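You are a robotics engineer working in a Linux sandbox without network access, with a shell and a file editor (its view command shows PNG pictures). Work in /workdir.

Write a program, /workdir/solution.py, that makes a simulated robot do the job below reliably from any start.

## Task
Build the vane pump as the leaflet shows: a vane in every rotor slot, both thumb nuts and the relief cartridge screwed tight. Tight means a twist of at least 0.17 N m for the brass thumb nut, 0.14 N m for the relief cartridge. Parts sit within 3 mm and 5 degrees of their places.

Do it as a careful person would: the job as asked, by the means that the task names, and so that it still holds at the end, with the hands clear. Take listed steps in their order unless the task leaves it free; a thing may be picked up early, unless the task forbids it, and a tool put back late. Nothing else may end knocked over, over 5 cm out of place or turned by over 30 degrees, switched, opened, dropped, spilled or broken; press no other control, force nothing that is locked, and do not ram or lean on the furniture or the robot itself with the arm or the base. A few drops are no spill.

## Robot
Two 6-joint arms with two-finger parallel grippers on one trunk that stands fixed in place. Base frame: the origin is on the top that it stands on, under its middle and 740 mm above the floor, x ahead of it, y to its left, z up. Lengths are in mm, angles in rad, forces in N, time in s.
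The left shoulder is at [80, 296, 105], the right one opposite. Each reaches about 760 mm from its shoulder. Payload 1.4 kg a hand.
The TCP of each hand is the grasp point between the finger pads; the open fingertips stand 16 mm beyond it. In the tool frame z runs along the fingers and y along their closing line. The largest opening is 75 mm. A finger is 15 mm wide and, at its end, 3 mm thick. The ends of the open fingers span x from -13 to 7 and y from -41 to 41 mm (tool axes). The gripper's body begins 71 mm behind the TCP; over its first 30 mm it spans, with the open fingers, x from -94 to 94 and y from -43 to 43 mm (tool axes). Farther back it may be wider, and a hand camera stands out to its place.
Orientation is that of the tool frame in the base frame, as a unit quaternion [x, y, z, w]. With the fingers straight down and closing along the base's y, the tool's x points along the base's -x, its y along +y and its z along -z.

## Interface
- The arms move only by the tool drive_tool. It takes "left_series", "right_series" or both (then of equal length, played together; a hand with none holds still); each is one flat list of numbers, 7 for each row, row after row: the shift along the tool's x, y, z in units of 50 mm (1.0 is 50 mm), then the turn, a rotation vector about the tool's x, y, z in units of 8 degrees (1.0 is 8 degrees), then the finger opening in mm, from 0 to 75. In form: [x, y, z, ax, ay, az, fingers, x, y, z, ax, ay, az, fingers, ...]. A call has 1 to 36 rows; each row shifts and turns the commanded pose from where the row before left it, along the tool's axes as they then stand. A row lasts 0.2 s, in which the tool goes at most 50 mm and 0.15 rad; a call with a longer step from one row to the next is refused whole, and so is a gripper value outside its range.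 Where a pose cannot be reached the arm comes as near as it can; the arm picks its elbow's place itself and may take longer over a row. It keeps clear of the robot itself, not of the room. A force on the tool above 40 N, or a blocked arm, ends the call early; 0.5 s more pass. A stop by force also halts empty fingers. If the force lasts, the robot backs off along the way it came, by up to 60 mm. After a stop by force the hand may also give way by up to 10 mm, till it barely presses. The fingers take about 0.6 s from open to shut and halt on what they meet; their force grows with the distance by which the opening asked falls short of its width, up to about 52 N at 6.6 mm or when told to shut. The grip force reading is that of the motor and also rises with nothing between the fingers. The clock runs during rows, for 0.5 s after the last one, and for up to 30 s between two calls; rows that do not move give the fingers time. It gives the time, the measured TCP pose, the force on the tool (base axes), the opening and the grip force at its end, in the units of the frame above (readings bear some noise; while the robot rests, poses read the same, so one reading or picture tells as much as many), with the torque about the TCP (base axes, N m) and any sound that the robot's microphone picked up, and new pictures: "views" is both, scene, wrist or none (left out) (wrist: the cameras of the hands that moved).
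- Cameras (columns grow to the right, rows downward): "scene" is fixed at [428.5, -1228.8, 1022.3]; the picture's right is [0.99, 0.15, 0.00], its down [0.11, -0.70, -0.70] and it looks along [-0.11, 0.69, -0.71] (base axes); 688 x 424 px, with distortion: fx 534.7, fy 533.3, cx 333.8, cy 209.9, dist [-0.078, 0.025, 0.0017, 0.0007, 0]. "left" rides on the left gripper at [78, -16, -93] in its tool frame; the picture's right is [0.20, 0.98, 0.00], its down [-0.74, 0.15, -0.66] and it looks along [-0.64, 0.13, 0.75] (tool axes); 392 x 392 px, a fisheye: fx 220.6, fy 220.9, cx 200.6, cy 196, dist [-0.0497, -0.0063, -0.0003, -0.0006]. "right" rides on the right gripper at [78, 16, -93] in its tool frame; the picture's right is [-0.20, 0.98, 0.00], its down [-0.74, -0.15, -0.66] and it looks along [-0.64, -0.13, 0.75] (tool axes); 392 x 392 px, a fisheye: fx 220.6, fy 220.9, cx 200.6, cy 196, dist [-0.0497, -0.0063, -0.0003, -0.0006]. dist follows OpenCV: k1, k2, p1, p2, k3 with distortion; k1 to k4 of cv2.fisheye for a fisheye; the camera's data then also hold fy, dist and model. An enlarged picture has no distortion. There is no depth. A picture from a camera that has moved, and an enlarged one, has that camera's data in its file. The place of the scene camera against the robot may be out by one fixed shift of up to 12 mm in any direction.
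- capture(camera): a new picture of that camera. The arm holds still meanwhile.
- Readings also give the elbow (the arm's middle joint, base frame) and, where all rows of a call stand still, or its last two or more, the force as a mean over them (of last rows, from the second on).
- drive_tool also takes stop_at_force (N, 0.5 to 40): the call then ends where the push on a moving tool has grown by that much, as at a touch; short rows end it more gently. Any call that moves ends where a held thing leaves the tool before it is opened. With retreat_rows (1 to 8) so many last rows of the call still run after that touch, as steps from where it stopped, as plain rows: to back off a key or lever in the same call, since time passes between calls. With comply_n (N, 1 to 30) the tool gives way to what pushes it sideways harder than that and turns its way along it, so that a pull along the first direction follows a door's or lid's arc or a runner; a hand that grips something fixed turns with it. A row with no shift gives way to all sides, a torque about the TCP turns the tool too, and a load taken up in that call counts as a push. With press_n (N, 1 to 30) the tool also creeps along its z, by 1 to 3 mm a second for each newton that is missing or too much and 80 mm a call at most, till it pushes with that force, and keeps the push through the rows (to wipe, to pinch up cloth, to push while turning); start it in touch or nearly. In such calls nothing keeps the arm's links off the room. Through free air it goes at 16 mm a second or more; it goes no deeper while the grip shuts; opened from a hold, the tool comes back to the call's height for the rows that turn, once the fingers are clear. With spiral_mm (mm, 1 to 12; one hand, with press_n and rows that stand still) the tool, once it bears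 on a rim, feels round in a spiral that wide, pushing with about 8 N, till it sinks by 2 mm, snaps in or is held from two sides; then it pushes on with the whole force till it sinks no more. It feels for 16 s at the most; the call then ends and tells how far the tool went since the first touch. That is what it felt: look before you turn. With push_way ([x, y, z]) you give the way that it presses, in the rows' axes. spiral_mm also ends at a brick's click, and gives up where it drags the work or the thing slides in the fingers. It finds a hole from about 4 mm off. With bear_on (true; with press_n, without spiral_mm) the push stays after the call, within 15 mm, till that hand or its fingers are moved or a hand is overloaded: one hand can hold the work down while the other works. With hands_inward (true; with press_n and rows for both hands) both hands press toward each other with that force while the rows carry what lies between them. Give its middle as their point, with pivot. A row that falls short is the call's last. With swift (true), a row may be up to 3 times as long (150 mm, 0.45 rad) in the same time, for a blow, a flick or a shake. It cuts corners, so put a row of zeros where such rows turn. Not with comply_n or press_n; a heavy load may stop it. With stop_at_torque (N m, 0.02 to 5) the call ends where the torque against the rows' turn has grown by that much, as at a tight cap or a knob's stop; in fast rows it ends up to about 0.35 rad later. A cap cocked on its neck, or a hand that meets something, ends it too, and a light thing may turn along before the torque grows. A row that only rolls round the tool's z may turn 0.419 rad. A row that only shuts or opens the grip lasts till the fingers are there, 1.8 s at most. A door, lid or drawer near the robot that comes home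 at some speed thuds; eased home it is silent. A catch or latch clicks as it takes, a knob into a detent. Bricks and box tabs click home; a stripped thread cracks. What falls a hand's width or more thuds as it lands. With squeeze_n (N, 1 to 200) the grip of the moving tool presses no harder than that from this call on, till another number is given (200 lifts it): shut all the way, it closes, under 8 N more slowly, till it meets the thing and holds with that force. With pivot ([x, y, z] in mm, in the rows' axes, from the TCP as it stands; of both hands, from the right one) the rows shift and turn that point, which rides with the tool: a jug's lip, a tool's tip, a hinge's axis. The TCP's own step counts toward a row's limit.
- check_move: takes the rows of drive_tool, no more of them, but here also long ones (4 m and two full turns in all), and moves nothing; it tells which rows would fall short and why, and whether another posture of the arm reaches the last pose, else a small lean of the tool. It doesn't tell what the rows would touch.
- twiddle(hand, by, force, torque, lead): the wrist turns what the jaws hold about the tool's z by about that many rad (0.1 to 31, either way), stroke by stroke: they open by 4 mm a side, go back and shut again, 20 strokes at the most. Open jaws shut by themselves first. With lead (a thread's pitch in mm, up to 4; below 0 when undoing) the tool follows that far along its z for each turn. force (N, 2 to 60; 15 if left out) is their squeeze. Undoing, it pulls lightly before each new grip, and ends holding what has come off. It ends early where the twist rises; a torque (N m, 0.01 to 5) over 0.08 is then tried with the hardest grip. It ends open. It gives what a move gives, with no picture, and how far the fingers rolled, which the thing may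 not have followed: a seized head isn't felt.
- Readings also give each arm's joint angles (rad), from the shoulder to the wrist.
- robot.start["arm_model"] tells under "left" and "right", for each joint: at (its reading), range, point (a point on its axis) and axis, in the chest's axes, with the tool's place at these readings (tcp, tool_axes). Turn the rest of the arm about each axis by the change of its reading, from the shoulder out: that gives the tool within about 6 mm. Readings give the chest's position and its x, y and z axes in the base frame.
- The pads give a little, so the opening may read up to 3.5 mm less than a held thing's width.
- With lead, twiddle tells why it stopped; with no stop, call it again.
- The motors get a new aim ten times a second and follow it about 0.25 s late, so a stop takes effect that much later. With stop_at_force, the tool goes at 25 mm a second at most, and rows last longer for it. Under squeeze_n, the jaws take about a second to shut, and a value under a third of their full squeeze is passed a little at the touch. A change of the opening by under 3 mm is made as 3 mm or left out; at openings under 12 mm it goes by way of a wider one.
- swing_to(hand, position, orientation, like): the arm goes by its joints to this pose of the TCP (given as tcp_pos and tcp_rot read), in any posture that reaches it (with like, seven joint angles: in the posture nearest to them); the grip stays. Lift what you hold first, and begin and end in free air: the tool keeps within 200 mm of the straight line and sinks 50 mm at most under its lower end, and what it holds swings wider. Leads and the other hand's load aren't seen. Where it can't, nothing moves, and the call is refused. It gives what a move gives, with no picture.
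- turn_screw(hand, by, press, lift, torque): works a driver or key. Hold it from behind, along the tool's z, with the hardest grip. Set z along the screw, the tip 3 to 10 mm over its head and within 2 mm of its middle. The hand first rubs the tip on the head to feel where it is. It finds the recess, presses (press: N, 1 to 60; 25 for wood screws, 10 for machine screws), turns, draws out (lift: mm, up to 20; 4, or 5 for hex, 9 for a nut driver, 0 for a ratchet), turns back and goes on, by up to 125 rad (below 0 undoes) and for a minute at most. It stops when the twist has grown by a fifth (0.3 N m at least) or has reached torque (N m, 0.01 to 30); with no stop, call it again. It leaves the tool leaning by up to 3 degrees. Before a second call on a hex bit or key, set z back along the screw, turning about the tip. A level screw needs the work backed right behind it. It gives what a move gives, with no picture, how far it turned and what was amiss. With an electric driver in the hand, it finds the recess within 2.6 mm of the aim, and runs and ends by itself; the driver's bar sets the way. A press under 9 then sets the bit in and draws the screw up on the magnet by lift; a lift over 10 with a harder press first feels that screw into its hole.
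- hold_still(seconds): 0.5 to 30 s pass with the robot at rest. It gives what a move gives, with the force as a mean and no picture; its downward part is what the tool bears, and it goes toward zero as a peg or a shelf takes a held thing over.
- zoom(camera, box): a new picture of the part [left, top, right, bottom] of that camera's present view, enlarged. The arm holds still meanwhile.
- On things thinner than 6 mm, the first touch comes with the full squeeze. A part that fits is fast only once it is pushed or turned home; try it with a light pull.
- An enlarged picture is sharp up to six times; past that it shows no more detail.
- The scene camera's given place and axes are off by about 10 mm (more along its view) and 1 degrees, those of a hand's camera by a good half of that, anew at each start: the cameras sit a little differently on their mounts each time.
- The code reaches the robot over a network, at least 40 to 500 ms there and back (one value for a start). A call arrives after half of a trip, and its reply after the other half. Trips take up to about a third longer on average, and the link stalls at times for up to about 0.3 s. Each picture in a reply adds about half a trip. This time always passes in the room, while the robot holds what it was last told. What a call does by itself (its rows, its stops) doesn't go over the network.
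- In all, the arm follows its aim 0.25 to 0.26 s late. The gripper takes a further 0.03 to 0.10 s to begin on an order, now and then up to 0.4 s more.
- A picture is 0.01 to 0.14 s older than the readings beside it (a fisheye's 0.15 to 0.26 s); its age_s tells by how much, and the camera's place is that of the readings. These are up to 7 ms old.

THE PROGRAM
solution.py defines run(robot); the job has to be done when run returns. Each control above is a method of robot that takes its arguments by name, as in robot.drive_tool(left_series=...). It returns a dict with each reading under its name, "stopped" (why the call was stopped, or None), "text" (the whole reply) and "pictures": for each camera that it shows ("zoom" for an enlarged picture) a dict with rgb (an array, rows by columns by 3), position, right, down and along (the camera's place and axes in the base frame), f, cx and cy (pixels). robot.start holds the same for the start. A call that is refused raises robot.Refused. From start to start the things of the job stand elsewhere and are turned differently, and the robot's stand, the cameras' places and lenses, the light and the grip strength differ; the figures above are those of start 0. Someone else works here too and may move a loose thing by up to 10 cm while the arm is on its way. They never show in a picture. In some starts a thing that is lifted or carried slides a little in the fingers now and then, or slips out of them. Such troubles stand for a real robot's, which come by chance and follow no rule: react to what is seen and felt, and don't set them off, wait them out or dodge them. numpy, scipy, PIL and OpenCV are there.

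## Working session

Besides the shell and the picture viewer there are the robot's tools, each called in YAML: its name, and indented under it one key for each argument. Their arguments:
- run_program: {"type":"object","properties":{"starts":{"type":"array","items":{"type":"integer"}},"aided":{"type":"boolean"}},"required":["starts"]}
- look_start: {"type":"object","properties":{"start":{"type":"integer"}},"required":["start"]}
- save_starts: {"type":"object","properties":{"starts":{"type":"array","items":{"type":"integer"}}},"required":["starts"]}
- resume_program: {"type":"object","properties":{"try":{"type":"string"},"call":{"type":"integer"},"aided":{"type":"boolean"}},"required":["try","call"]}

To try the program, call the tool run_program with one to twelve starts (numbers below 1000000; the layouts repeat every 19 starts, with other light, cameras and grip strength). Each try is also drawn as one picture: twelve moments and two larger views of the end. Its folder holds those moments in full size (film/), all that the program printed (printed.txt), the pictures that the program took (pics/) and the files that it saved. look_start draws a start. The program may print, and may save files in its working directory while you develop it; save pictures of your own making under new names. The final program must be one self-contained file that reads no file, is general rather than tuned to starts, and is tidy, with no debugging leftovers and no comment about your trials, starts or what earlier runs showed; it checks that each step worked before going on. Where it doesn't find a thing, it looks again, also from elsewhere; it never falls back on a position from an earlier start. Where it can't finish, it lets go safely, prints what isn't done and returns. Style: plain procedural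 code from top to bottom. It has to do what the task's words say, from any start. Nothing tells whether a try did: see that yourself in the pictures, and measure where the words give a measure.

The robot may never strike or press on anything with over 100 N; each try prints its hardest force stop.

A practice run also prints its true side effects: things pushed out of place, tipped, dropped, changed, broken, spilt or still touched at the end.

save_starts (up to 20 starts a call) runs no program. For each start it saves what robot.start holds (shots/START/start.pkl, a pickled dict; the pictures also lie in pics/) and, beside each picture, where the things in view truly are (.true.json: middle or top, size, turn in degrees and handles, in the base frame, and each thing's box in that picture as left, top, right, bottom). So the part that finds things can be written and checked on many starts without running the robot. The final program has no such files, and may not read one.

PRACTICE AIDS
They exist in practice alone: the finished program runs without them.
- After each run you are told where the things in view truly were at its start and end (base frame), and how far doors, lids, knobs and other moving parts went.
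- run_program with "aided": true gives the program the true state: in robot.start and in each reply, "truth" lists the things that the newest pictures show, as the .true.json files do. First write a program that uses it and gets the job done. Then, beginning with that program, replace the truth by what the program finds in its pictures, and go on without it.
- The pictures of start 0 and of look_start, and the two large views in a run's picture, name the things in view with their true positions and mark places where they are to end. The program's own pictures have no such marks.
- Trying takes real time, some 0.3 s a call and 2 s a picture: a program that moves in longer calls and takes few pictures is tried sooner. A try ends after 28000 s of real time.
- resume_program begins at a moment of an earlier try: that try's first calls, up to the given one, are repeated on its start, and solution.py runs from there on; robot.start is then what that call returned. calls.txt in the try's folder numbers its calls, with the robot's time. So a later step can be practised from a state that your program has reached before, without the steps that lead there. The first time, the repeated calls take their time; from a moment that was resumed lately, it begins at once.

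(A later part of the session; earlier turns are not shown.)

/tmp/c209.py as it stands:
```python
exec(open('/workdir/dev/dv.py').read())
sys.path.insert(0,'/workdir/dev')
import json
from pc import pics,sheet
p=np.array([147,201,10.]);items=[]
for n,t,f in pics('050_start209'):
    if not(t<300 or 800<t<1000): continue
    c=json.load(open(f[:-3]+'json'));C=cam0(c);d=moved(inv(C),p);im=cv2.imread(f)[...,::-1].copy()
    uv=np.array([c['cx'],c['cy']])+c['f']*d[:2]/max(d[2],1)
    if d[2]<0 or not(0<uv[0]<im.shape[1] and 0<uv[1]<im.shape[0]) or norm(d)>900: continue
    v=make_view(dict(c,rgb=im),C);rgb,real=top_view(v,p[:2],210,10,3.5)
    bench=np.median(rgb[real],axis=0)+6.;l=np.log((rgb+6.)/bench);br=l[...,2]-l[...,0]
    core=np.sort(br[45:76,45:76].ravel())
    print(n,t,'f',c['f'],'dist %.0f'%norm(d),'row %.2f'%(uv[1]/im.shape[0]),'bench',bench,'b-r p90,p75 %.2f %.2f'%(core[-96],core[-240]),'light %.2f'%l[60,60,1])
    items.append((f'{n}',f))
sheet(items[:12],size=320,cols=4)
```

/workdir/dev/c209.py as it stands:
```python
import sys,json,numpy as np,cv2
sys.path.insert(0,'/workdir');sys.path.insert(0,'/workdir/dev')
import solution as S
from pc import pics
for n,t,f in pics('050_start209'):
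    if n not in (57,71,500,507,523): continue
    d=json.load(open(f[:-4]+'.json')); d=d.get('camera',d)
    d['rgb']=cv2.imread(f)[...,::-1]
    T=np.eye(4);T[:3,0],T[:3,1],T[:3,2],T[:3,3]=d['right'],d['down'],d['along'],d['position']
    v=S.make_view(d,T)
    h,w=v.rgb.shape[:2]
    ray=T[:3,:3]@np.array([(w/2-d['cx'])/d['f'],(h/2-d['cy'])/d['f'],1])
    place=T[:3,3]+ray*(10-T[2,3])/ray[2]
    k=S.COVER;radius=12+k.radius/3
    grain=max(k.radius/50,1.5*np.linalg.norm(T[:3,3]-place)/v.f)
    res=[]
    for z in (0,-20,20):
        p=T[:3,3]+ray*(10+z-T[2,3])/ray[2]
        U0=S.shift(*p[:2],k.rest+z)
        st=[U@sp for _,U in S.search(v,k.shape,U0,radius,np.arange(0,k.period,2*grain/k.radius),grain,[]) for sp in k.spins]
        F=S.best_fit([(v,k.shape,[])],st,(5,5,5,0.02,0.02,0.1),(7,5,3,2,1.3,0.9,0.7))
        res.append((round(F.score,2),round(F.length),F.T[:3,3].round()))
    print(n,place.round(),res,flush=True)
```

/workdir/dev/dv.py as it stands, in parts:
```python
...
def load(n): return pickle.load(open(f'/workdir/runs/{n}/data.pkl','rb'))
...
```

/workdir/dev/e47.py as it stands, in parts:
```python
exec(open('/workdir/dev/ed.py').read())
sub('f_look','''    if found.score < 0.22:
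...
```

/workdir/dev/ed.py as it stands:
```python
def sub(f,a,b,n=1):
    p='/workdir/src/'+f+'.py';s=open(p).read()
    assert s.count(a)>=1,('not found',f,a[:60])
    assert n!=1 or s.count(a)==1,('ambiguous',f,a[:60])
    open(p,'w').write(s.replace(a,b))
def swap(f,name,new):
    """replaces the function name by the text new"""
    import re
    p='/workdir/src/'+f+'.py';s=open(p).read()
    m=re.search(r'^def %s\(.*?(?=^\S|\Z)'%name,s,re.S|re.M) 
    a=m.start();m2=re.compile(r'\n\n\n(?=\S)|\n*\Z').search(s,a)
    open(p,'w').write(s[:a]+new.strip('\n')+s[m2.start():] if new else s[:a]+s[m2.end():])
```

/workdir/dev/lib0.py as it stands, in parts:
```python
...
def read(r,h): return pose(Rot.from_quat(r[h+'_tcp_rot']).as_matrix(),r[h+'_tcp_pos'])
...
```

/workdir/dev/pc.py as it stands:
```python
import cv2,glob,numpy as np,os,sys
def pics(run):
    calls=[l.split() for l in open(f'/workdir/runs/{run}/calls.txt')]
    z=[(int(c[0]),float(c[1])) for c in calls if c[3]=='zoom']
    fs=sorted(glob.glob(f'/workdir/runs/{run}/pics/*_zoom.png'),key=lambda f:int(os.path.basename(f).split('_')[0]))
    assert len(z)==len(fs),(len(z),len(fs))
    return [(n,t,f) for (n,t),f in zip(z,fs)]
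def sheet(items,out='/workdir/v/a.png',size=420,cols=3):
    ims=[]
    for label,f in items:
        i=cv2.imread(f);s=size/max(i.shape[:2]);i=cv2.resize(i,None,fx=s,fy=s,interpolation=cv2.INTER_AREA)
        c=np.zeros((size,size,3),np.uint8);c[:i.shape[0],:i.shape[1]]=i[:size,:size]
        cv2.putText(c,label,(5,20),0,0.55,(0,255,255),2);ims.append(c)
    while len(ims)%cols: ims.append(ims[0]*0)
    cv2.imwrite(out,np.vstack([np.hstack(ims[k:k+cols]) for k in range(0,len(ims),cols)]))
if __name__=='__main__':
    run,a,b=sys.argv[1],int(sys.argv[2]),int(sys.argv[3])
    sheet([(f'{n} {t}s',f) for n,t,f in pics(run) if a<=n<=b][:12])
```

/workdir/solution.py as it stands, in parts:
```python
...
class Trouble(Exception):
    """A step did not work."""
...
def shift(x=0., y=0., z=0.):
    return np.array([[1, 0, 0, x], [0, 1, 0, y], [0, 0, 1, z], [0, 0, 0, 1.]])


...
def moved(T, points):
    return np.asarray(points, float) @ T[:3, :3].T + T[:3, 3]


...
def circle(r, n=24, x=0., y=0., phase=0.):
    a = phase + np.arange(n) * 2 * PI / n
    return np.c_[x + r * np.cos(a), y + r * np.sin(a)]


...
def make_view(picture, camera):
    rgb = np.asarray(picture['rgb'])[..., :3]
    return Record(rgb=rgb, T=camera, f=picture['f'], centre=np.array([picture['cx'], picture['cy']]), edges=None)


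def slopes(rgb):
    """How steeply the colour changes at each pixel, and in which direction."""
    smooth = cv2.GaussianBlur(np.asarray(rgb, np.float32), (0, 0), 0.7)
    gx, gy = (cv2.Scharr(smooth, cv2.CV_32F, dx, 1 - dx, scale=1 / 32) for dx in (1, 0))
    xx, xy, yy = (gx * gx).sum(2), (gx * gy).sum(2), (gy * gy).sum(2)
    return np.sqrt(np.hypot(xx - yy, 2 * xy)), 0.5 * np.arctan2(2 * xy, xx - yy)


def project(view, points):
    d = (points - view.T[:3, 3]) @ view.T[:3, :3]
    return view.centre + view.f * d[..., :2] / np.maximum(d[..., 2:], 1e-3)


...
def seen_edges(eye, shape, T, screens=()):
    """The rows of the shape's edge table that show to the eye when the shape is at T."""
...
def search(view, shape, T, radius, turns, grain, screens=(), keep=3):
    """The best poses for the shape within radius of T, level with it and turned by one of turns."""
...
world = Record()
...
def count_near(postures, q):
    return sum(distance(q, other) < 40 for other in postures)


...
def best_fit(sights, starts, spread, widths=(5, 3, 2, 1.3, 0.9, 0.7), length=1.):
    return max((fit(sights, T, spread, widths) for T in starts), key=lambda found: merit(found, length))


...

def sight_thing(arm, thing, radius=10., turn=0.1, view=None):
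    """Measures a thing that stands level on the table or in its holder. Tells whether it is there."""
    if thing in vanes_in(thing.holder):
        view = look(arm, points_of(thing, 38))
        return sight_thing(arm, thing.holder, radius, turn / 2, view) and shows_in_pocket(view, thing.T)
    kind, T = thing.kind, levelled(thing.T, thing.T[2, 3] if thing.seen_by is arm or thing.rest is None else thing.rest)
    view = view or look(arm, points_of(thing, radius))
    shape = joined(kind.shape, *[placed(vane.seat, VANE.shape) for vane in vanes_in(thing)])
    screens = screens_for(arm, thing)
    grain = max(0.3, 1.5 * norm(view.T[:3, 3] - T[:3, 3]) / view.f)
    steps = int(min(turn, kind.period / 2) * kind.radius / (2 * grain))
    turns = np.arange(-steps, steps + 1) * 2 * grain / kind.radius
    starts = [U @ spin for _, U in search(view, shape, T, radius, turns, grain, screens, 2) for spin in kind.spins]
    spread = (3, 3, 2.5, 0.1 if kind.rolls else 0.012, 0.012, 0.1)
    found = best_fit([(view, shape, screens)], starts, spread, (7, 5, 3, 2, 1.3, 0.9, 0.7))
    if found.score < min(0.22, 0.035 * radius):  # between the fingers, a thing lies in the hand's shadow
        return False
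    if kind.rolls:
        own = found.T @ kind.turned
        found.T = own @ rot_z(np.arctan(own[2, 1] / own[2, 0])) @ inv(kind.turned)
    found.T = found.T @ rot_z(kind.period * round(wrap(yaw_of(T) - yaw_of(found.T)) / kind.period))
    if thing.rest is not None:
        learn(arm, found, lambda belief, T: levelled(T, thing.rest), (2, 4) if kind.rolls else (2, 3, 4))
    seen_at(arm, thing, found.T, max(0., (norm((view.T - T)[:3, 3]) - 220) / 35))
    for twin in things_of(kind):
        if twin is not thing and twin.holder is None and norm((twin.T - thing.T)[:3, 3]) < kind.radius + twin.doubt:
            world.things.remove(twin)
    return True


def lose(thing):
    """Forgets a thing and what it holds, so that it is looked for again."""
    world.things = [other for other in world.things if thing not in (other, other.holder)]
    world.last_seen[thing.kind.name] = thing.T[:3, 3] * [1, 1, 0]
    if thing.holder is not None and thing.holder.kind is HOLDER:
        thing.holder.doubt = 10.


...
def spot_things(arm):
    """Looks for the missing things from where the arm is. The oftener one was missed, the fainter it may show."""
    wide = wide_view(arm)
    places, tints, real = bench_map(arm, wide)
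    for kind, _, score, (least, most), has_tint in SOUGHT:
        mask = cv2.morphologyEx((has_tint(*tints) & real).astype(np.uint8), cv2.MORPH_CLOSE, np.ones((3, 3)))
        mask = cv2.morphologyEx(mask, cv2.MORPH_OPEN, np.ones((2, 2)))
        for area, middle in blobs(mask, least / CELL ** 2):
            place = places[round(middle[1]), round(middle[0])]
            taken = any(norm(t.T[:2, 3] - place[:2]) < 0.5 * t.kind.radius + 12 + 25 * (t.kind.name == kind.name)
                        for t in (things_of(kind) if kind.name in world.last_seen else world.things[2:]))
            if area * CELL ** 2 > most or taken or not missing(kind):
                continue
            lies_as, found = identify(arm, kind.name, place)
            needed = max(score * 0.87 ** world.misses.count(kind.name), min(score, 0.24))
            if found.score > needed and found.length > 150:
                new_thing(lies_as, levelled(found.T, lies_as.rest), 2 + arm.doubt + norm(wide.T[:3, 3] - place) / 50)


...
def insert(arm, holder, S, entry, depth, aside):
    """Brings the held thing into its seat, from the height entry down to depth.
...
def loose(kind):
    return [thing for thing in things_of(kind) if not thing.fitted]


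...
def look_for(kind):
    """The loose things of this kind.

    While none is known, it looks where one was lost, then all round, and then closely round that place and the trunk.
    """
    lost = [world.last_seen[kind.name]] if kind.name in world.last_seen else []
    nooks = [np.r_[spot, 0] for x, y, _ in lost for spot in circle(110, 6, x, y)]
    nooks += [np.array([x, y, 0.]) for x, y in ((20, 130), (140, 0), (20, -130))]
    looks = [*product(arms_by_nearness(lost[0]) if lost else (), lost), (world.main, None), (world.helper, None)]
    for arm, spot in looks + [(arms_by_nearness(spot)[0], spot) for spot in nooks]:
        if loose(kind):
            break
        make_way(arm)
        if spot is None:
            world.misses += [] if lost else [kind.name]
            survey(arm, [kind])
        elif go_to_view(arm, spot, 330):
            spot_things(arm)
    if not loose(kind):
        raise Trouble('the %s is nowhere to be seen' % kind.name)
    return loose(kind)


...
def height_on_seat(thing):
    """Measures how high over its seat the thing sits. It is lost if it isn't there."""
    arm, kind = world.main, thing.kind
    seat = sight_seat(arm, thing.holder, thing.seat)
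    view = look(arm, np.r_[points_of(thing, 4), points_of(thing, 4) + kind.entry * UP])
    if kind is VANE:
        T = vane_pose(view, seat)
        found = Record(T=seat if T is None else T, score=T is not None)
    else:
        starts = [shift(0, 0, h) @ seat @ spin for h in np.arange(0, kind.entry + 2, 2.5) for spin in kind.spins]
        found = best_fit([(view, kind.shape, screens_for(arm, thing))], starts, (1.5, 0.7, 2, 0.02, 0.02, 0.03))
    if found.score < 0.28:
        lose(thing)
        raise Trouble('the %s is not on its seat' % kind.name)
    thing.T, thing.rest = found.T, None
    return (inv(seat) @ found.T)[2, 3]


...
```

```bash
cd /workdir; cat >> dev/c209.py <<'E'
    if n==71:
        p=T[:3,3]+ray*(10-T[2,3])/ray[2]
        st=[U@sp for _,U in S.search(v,k.shape,S.shift(*p[:2],k.rest),radius,np.arange(0,k.period,2*grain/k.radius),grain,[]) for sp in k.spins]
        F=S.best_fit([(v,k.shape,[])],st,(5,5,5,0.02,0.02,0.1),(7,5,3,2,1.3,0.9,0.7))
        im=np.ascontiguousarray(v.rgb[...,::-1]); o=im.copy()
        rows=S.seen_edges(T[:3,3],k.shape,F.T,[])
        pts=rows[0] if isinstance(rows,tuple) else rows
        try:
            P=pts[:,:3]
            for u in S.project(v,P): cv2.circle(o,(int(u[0]),int(u[1])),1,(0,0,255),-1)
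        except Exception as e: print(e,type(rows))
        cv2.imwrite('v/a.png',np.hstack([im,o]))
E
sed -i 's/if n not in (57,71,500,507,523)/if n not in (71,)/' dev/c209.py; timeout 60 python dev/c209.py; sed -n 436,530p solution.py; grep -n -i "cover" runs/050_start209/*.json runs/050_start209/*.txt 2>/dev/null | grep -v Trouble | head -5
```

```text
71 [151. 211.  10.] [(np.float64(0.22), 1058, array([146., 224.,   9.])), (np.float64(0.2), 1053, array([147., 229.,   5.])), (np.float64(0.22), 1060, array([145., 220.,  11.]))]
def project(view, points):
    d = (points - view.T[:3, 3]) @ view.T[:3, :3]
    return view.centre + view.f * d[..., :2] / np.maximum(d[..., 2:], 1e-3)


def in_picture(view, uv, margin=2):
    return ((uv > margin) & (uv < np.array(view.rgb.shape[1::-1]) - 1 - margin)).all(-1)


def sample(image, uv):
    """The image's values at a list or a grid of places."""
    uv = np.asarray(uv, np.float32)
    if uv.ndim == 2:
        grid = np.resize(uv, (len(uv) // 1000 + 1, 1000, 2))
        return sample(image, grid).reshape(-1, *image.shape[2:])[:len(uv)]
    return cv2.remap(image, uv[..., 0], uv[..., 1], cv2.INTER_LINEAR, borderMode=cv2.BORDER_REPLICATE)


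def seen_edges(eye, shape, T, screens=()):
    """The rows of the shape's edge table that show to the eye when the shape is at T."""
    back = inv(T)
    e = shape.edges
    to_eye = unit(moved(back, eye) - e[:, :3])
    a, b = (to_eye * e[:, 6:9]).sum(1), (to_eye * e[:, 9:12]).sum(1)
    e = e[(a * b < 0) | ((e[:, 12] > 0) & (a > 0.08) & (b > 0.08))]
    e = e[~hidden(moved(back, eye), e[:, :3] + 3 * e[:, 13:] * unit(moved(back, eye) - e[:, :3]), shape.solids)]
    return e[~hidden(eye, moved(T, e[:, :3]), [s for screen in screens for s in screen.solids])]


def picture_edges(view):
    """The edge points of the picture, with their normals and how clear each is (0 to 1)."""
    if view.edges is None:
        size, angle = slopes(view.rgb)
        grain = max(2., 3 * np.percentile(size[::3, ::3], 35))
        j, i = np.nonzero((size > grain) & (size > 0.3 * cv2.dilate(size, np.ones((5, 5)))))
        uv, normals = np.c_[i, j].astype(float), np.c_[np.cos(angle[j, i]), np.sin(angle[j, i])]
        left, right = (sample(size, (uv + s * normals)) for s in (-1, 1))
        mid = size[j, i]
        peak = (mid > left) & (mid >= right) & in_picture(view, uv)
        uv += normals * (0.5 * (left - right) / np.minimum(left + right - 2 * mid, -1e-6))[:, None]
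        clear = (mid[peak] - 0.8 * grain) / (mid[peak] + 0.8 * grain)
        view.edges = Record(uv=uv[peak], normals=normals[peak], clear=clear, tree=cKDTree(uv[peak]))
    return view.edges


def pair_edges(view, rows, T, reach):
    """Pairs the edge rows of a shape at T with the picture's edge points within reach pixels."""
    points = moved(T, rows[:, :3])
    uv = project(view, points)
    along = project(view, points + rows[:, 3:6] @ T[:3, :3].T) - uv
    half = norm(along, axis=1)
    across = unit(along[:, ::-1] * [1, -1])
    edges = picture_edges(view)
    lists = edges.tree.query_ball_point(uv, np.hypot(half, reach))
    i = np.repeat(np.arange(len(uv)), [len(near) for near in lists])
    j = np.concatenate([[], *lists]).astype(int)
    d = edges.uv[j] - uv[i]
    agree = (edges.normals[j] * across[i]).sum(1) ** 2
    keep = (abs((d * along[i]).sum(1)) <= half[i] ** 2) & (agree > 0.8)
    i, j, d, agree = i[keep], j[keep], d[keep], agree[keep]
    to_camera = inv(view.T) @ T
    c = moved(to_camera, rows[:, :3])
    pull = np.c_[across, -(across * c[:, :2]).sum(1) / c[:, 2]] * view.f / c[:, 2:] @ to_camera[:3, :3]
    return Record(J=np.c_[pull, np.cross(rows[:, :3], pull)], length=2 * half, row=i, point=j,
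                  offset=(d * across[i]).sum(1), clear=edges.clear[j] * np.minimum(1, 8 * (agree - 0.8)))


def pair_weights(pairs, moves, width):
    """How much each pair counts once the rows have moved across themselves by so many pixels."""
    near = np.exp(-0.5 * ((pairs.offset - moves[pairs.row]) / width) ** 2)
    weights = pairs.clear * near / (np.bincount(pairs.point, near)[pairs.point] + 0.15)
    claimed = np.bincount(pairs.row, weights, len(moves))
    return weights / np.maximum(claimed / (pairs.length + 0.5), 1)[pairs.row]


def fit(sights, T, spread, widths=(5, 3, 2, 1.3, 0.9, 0.7), anchor=None):
    """Moves a thing from T till its edges lie on those of the pictures.

    A sight is a view, the thing's shape in it, and the shapes that may hide it there.
    spread is how far (mm and rad, in the shape's axes) it may plausibly be from the anchor, or
    from T. The result holds the pose and its covariance, the length in pixels of the edges that
    should show, and the share of them that was found.
    """
    anchor = T if anchor is None else anchor
    prior = np.diag(1 / np.asarray(spread, float) ** 2)
    result = Record(T=T, score=0., length=0., cov=inv(prior))
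    for width in widths:
        paired = []
        for view, shape, screens in sights:
            rows = seen_edges(view.T[:3, 3], shape, T, screens)
            rows = rows[in_picture(view, project(view, moved(T, rows[:, :3])))]
            if len(rows):
                paired.append(pair_edges(view, rows, T, 3 * width + 1))
        if not paired:
            return result
runs/050_start209/printed.txt:8:Not done: cover, first thumb nut, second thumb nut, relief cartridge.
```

View /workdir/v/a.png

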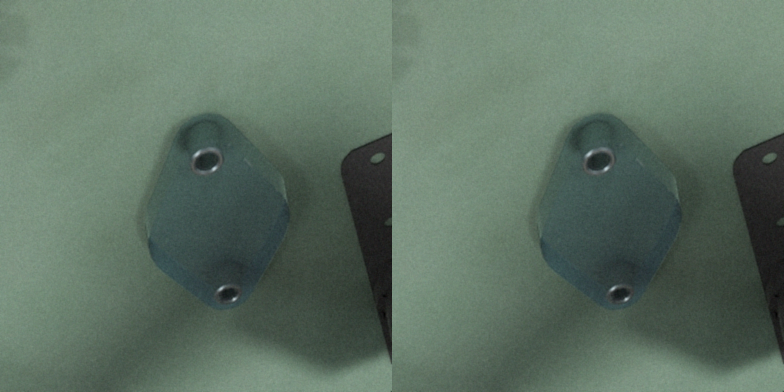

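```bash
cd /workdir; cat > dev/c209.py <<'E'
import sys,json,numpy as np,cv2
sys.path.insert(0,'/workdir');sys.path.insert(0,'/workdir/dev')
import solution as S
from pc import pics
out=[]
for n,t,f in pics('050_start209'):
    if n not in (57,71,507): continue
    d=json.load(open(f[:-4]+'.json')); d=d.get('camera',d)
    rgb=cv2.imread(f)[...,::-1]
    T=np.eye(4);T[:3,0],T[:3,1],T[:3,2],T[:3,3]=d['right'],d['down'],d['along'],d['position']
    res=[]
    for s in (0,0.9,1.3,1.8):
        d['rgb']=cv2.GaussianBlur(rgb.astype(np.float32),(0,0),s) if s else rgb
        v=S.make_view(d,T)
        h,w=v.rgb.shape[:2]
        ray=T[:3,:3]@np.array([(w/2-d['cx'])/d['f'],(h/2-d['cy'])/d['f'],1])
        p=T[:3,3]+ray*(10-T[2,3])/ray[2]
        k=S.COVER;radius=12+k.radius/3
        grain=max(k.radius/50,1.5*np.linalg.norm(T[:3,3]-p)/v.f)
        st=[U@sp for _,U in S.search(v,k.shape,S.shift(*p[:2],k.rest),radius,np.arange(0,k.period,2*grain/k.radius),grain,[]) for sp in k.spins]
        F=S.best_fit([(v,k.shape,[])],st,(5,5,5,0.02,0.02,0.1),(7,5,3,2,1.3,0.9,0.7))
        res.append((s,float(round(F.score,2)),F.T[:3,3].round().tolist(),float(round(3*np.percentile(S.slopes(v.rgb)[0],35),1))))
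        if s in (0,1.3):
            o=np.ascontiguousarray(v.rgb[...,::-1]).astype(np.uint8)
            for u in S.project(v,S.moved(F.T,S.seen_edges(T[:3,3],k.shape,F.T,[])[:,:3])): cv2.circle(o,(int(u[0]),int(u[1])),1,(0,0,255),-1)
            out.append(o)
    print(n,res,flush=True)
cv2.imwrite('v/a.png',np.vstack([np.hstack(out[0::2]),np.hstack(out[1::2])]))
E
timeout 60 python dev/c209.py; python - <<'E'
import re
s=open('/workdir/solution.py').read()
for f in ['look','enlarge','sight_held','sight_below','sight_or_lose']:
    m=re.search(r'^def %s\(.*?(?=^def |\Z)'%f,s,re.S|re.M)
    print(m.group(0).rstrip() if m else 'none '+f)
E
```

```text
57 [(0, 0.19, [143.0, 226.0, 2.0], 4.599999904632568), (0.9, 0.21, [143.0, 224.0, 3.0], 3.0), (1.3, 0.22, [143.0, 223.0, 4.0], 2.200000047683716), (1.8, 0.19, [143.0, 222.0, 4.0], 1.7000000476837158)]
71 [(0, 0.22, [146.0, 224.0, 9.0], 4.599999904632568), (0.9, 0.24, [146.0, 223.0, 9.0], 3.0), (1.3, 0.25, [146.0, 223.0, 10.0], 2.299999952316284), (1.8, 0.21, [146.0, 222.0, 10.0], 1.7000000476837158)]
507 [(0, 0.21, [133.0, 223.0, 3.0], 4.699999809265137), (0.9, 0.23, [133.0, 222.0, 4.0], 3.0), (1.3, 0.24, [132.0, 221.0, 5.0], 2.299999952316284), (1.8, 0.23, [132.0, 219.0, 6.0], 1.7000000476837158)]
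def look(arm, points, hand=None):
    """A picture of the points by the hand's camera; hand is the tool's pose in the points' frame."""
    return enlarge(arm.name, arm.lens, (hand_pose(arm) if hand is None else hand) @ arm.mount, points)
def enlarge(name, lens, camera, points):
    """An enlarged picture of just that part of a camera's view in which the points lie."""
    d = moved(inv(camera), points)
    rays = (d[:, :2] / np.maximum(d[:, 2:], 1)).clip(-1.9, 1.9)
    middle, half = (rays.min(0) + rays.max(0)) / 2, np.maximum(np.ptp(rays, axis=0) / 2, 0.05)
    if lens['model'] == 'fisheye':
        half = half.max()
    wanted = np.r_[middle - half, middle + half]
    last = np.array(lens['rgb'].shape[1::-1]) - 1.
    box = lens_pixels(lens, wanted).ravel()
    for _ in range(40):
        box = np.r_[box[:2].clip(0, last - 20), box[2:].clip(20, last)]
        got = lens_rays(lens, box[[[0, 1], [2, 1], [2, 3], [0, 3]]])
        box = box + 0.6 * lens['f'] * (np.arctan(wanted) - np.arctan(np.r_[got.min(0), got.max(0)]))
    low = box[:2].clip(0, last - 20)
    box = np.r_[low, box[2:].clip(low + 20, last)]
    reply = world.robot.zoom(camera=name, box=[float(x) for x in box])
    return make_view(reply['pictures']['zoom'], camera)
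def sight_held(arm, known=True, least=0.1):
    """Measures how the held thing sits in the fingers; the fit has to score at least least.

    If that is known, it is taken to sit as before or to have slid down, unless another pose fits clearly better.
    """
    if not holds(arm):
        raise Trouble('the %s has slipped out' % arm.held.kind.name)
    thing, hand = arm.held, hand_pose(arm)
    thing.T = hand @ thing.in_hand
    pads = hand @ shift(0, 0, 12) @ rot_y(np.arctan2(-hand[2, 0], -hand[2, 2]))
    view = look(arm, points_of(thing, 5))
    fingers = [placed(hand, fingers_shape(arm.width))]
    sights = [[(view, placed(inv(pads) @ thing.T @ spin, thing.kind.shape), fingers)] for spin in thing.kind.spins]
    play = np.array([1, 0.5, 1, 0.4, 1, 0.2]) ** (thing.kind is VANE)  # the pads keep a flat thing in line
    widths, spread = (10, 7, 5, 3, 2, 1.3, 0.9, 0.7), play * (1.5, 0.5, 1.5, 0.015, 0.06, 0.03)
    length = 0.75 * fit(sights[0], pads, spread, (0.7,)).length + 1
    fits = [(0., best_fit(sight, [pads @ shift(x, 0, x) for x in (0, 1.5, -1.5)], spread, widths, length))
            for sight in sights]
    for sight, z in product(sights if known else (), (0, 2, 4, 6)):
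        fits.append((0.06 if z else 0.08, fit(sight, pads @ shift(0, 0, z), (0.1, 0.1, 0.7, 0.002, 0.004, 0.002))))
    if max(found.score for _, found in fits) < 0.3 or abs(arm.width - thing.gripped) > 2:
        far = [pads @ shift(x, 0, z) @ rot_y(a) for x, z, a in product((-4, 0, 4), (0, 4, 8), (-0.2, 0, 0.2))]
        far += [pads @ rot_z(a) for a in (-0.36, -0.18, 0.18, 0.36) if thing.kind is not VANE]
        rough = best_fit(sights[0], far, play ** 2 * (3, 0.5, 3, 0.06, 0.15, 0.1), (20, 14) + widths, length)
        fits += [(-0.08, fit(sight, rough.T, spread, widths)) for sight in sights]
    found = max(fits, key=lambda pair: pair[0] + merit(pair[1], length))[1]
    T = found.T @ inv(pads) @ thing.T
    if found.score < least:
        raise Trouble('the %s does not sit in the fingers as it should' % thing.kind.name)
    thing.T, thing.in_hand, thing.gripped = T, inv(hand) @ T, arm.width
def sight_below(arm, thing):
    """Measures a thing that the hand hovers over, looking farther round if it is not in its place."""
    if not sight_thing(arm, thing, 8 + thing.doubt):
        sight_or_lose(arm, thing, 35)
def sight_or_lose(arm, thing, radius, turn=0.1):
    if not sight_thing(arm, thing, radius, turn):
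        if not thing.fitted:
            lose(thing)
        raise Trouble('the %s is not where it was' % thing.kind.name)
```

View /workdir/v/a.png

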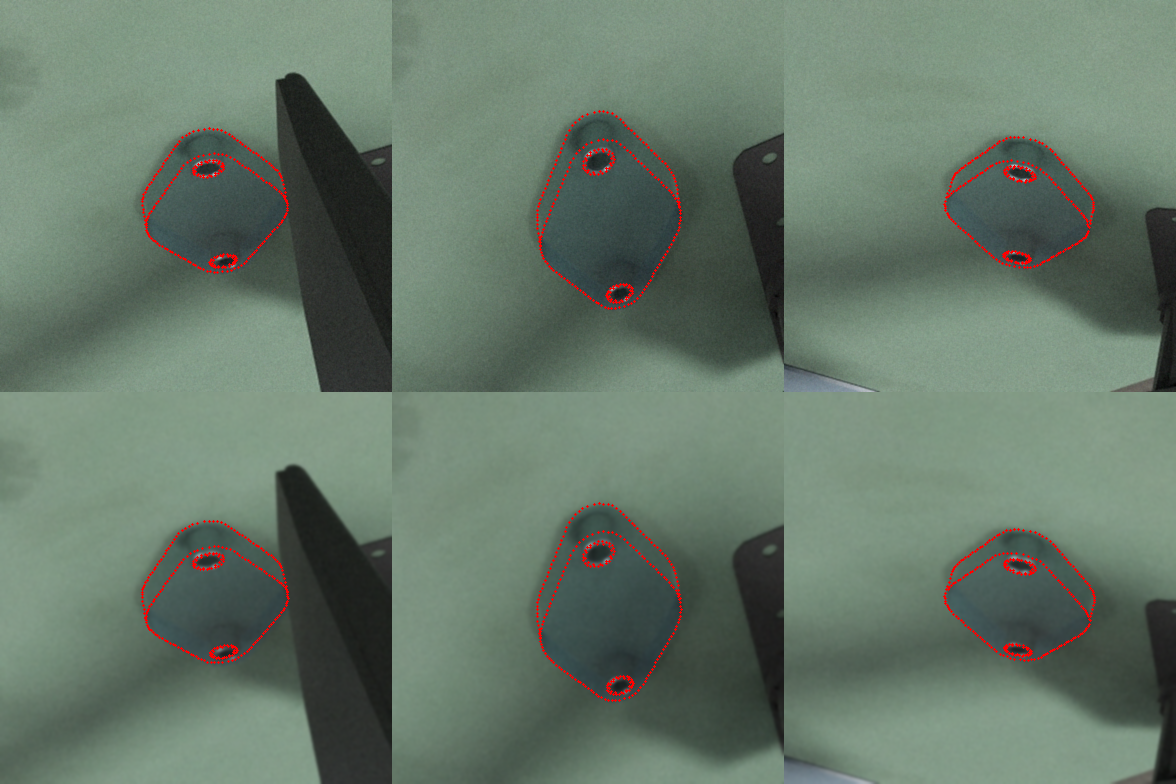

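```bash
cd /workdir; python - <<'E'
exec(open('/workdir/dev/ed.py').read())
sub('i_job',"""            world.misses += [] if lost else [kind.name]
""","")
sub('i_job',"""        raise Trouble('the %s is nowhere to be seen' % kind.name)
    return loose(kind)""","""        world.misses += [] if lost else [kind.name]
        raise Trouble('the %s is nowhere to be seen' % kind.name)
    return loose(kind)""")
sub('g_find',"""            needed = max(score * 0.87 ** world.misses.count(kind.name), min(score, 0.24))
            if found.score > needed and found.length > 150:
""","""            if found.score > score * faintness(kind) and found.length > 150:
""")
sub('g_find',''' The oftener one was missed, the fainter it may show."""''','''"""''')
sub('f_look',"""def sight_thing(arm""",'''def faintness(kind):
    """The share of the usual score that will do for a thing that has been sought in vain, as it may show but faintly."""
    return max(0.45, 0.6 ** world.misses.count(kind.name))


def sight_thing(arm''')
sub('f_look',"""    if found.score < min(0.22, 0.035 * radius):  # between the fingers, a thing lies in the hand's shadow""",
"""    if found.score < min(0.22, 0.035 * radius) * faintness(kind):  # between the fingers, it lies in the hand's shadow""")
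sub('f_look',"""    if found.score < least:
        raise Trouble('the %s does not sit""","""    if found.score < least * faintness(thing.kind):
        raise Trouble('the %s does not sit""")
sub('i_job',"""    if found.score < 0.28:
        lose(thing)""","""    if found.score < 0.28 * faintness(kind):
        lose(thing)""")
sub('f_look',"will do for a thing that has been sought in vain, as it may show but faintly.","will do for a thing that was sought in vain: it may show but faintly.")
E
python dev/build.py solution.py; python -m py_compile solution.py; diff dev/final_050.py solution.py | grep '^>'; grep -n "world.misses\|def prepare" solution.py; sed -n '/^def prepare/,/^def ready/p' solution.py; python -c "
import solution as S
S.world.misses=['cover'];print(S.faintness(S.COVER),S.faintness(S.NUT),S.count_near([],0)%2)"
```

```text
2492 lines; longest 120
UNDEFINED in solid {'step'}
unused _
unused in search {'score'}
>                  blocked=[], lens=start['pictures'][name], slots=slice(3, 12) if side > 0 else slice(12, 21))
> def count_near(postures, q):
>     return sum(distance(q, other) < 40 for other in postures)
>     if slack(arm, q) < 0.01 + arm.doubt / 300 or count_near(arm.failures, q):
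> def faintness(kind):
>     """The share of the usual score that will do for a thing that was sought in vain: it may show but faintly."""
>     return max(0.45, 0.6 ** world.misses.count(kind.name))
> 
> 
>     if found.score < min(0.22, 0.035 * radius) * faintness(kind):  # between the fingers, it lies in the hand's shadow
>     if found.score < least * faintness(thing.kind):
>             if found.score > score * faintness(kind) and found.length > 150:
>     world.arms, world.misses = [new_arm('left', 1, robot.start), new_arm('right', -1, robot.start)], []
>         price = max(price, awkward + count_near(arm.failures, q))
>         if free[0] < min(least, 0.3) or free[1:].min() < least or hover and count_near(arm.blocked, postures[0]) > 2:
>     q = joints_for(arm, thing.T @ G)
>     cramped = count_near(arm.blocked, q) % 2  # where the arm could not hover behind a grasp, it hovers straight above
>     arm.failures.append(q)
>     arm.blocked.append(q)
>     travel(arm, raised(arm, q, 60) if cramped else backed(arm, thing.T @ G), opening_for(grasp.width, 7))
>     arm.blocked.pop()
>         line(arm, tool_pose(arm, raised(arm, joints_for(arm, T), 60) if cramped else backed(arm, T, 12)), 15)
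>         world.misses += [] if lost else [kind.name]
>     if found.score < 0.28 * faintness(kind):
> def slide_in(vane, hand, beyond, outside):
>         top = sight_seat(arm, rotor, S)[:3, 3] + 24 * UP + outside * abs(lean) * outward
>     hand = hand_pose(world.main)
>     for beyond, outside in ((2, 3), (3, 0), (4, 3), (3, -3), (3, 0), (5, -2)):
>             slide_in(vanes[i], hand, beyond, outside)
1329:    return max(0.45, 0.6 ** world.misses.count(kind.name))
1606:def prepare(robot):
1608:    world.arms, world.misses = [new_arm('left', 1, robot.start), new_arm('right', -1, robot.start)], []
1941:        world.misses += [] if lost else [kind.name]
def prepare(robot):
    world.robot, world.things, world.last_seen, world.scene = robot, [], {}, robot.start['pictures']['scene']
    world.arms, world.misses = [new_arm('left', 1, robot.start), new_arm('right', -1, robot.start)], []
    believe(np.r_[0, 0, 0, USUAL_ERRORS, USUAL_ERRORS], np.diag(np.r_[40, 40, 0.1, ERROR_SPREAD, ERROR_SPREAD] ** 2))
    take_reading(robot.start)


def ready_arms():
0.6 1.0 0
```

```bash
cd /workdir; cp solution.py dev/final_051.py; cp -r src dev/src_051
```

```text
(no output)
```

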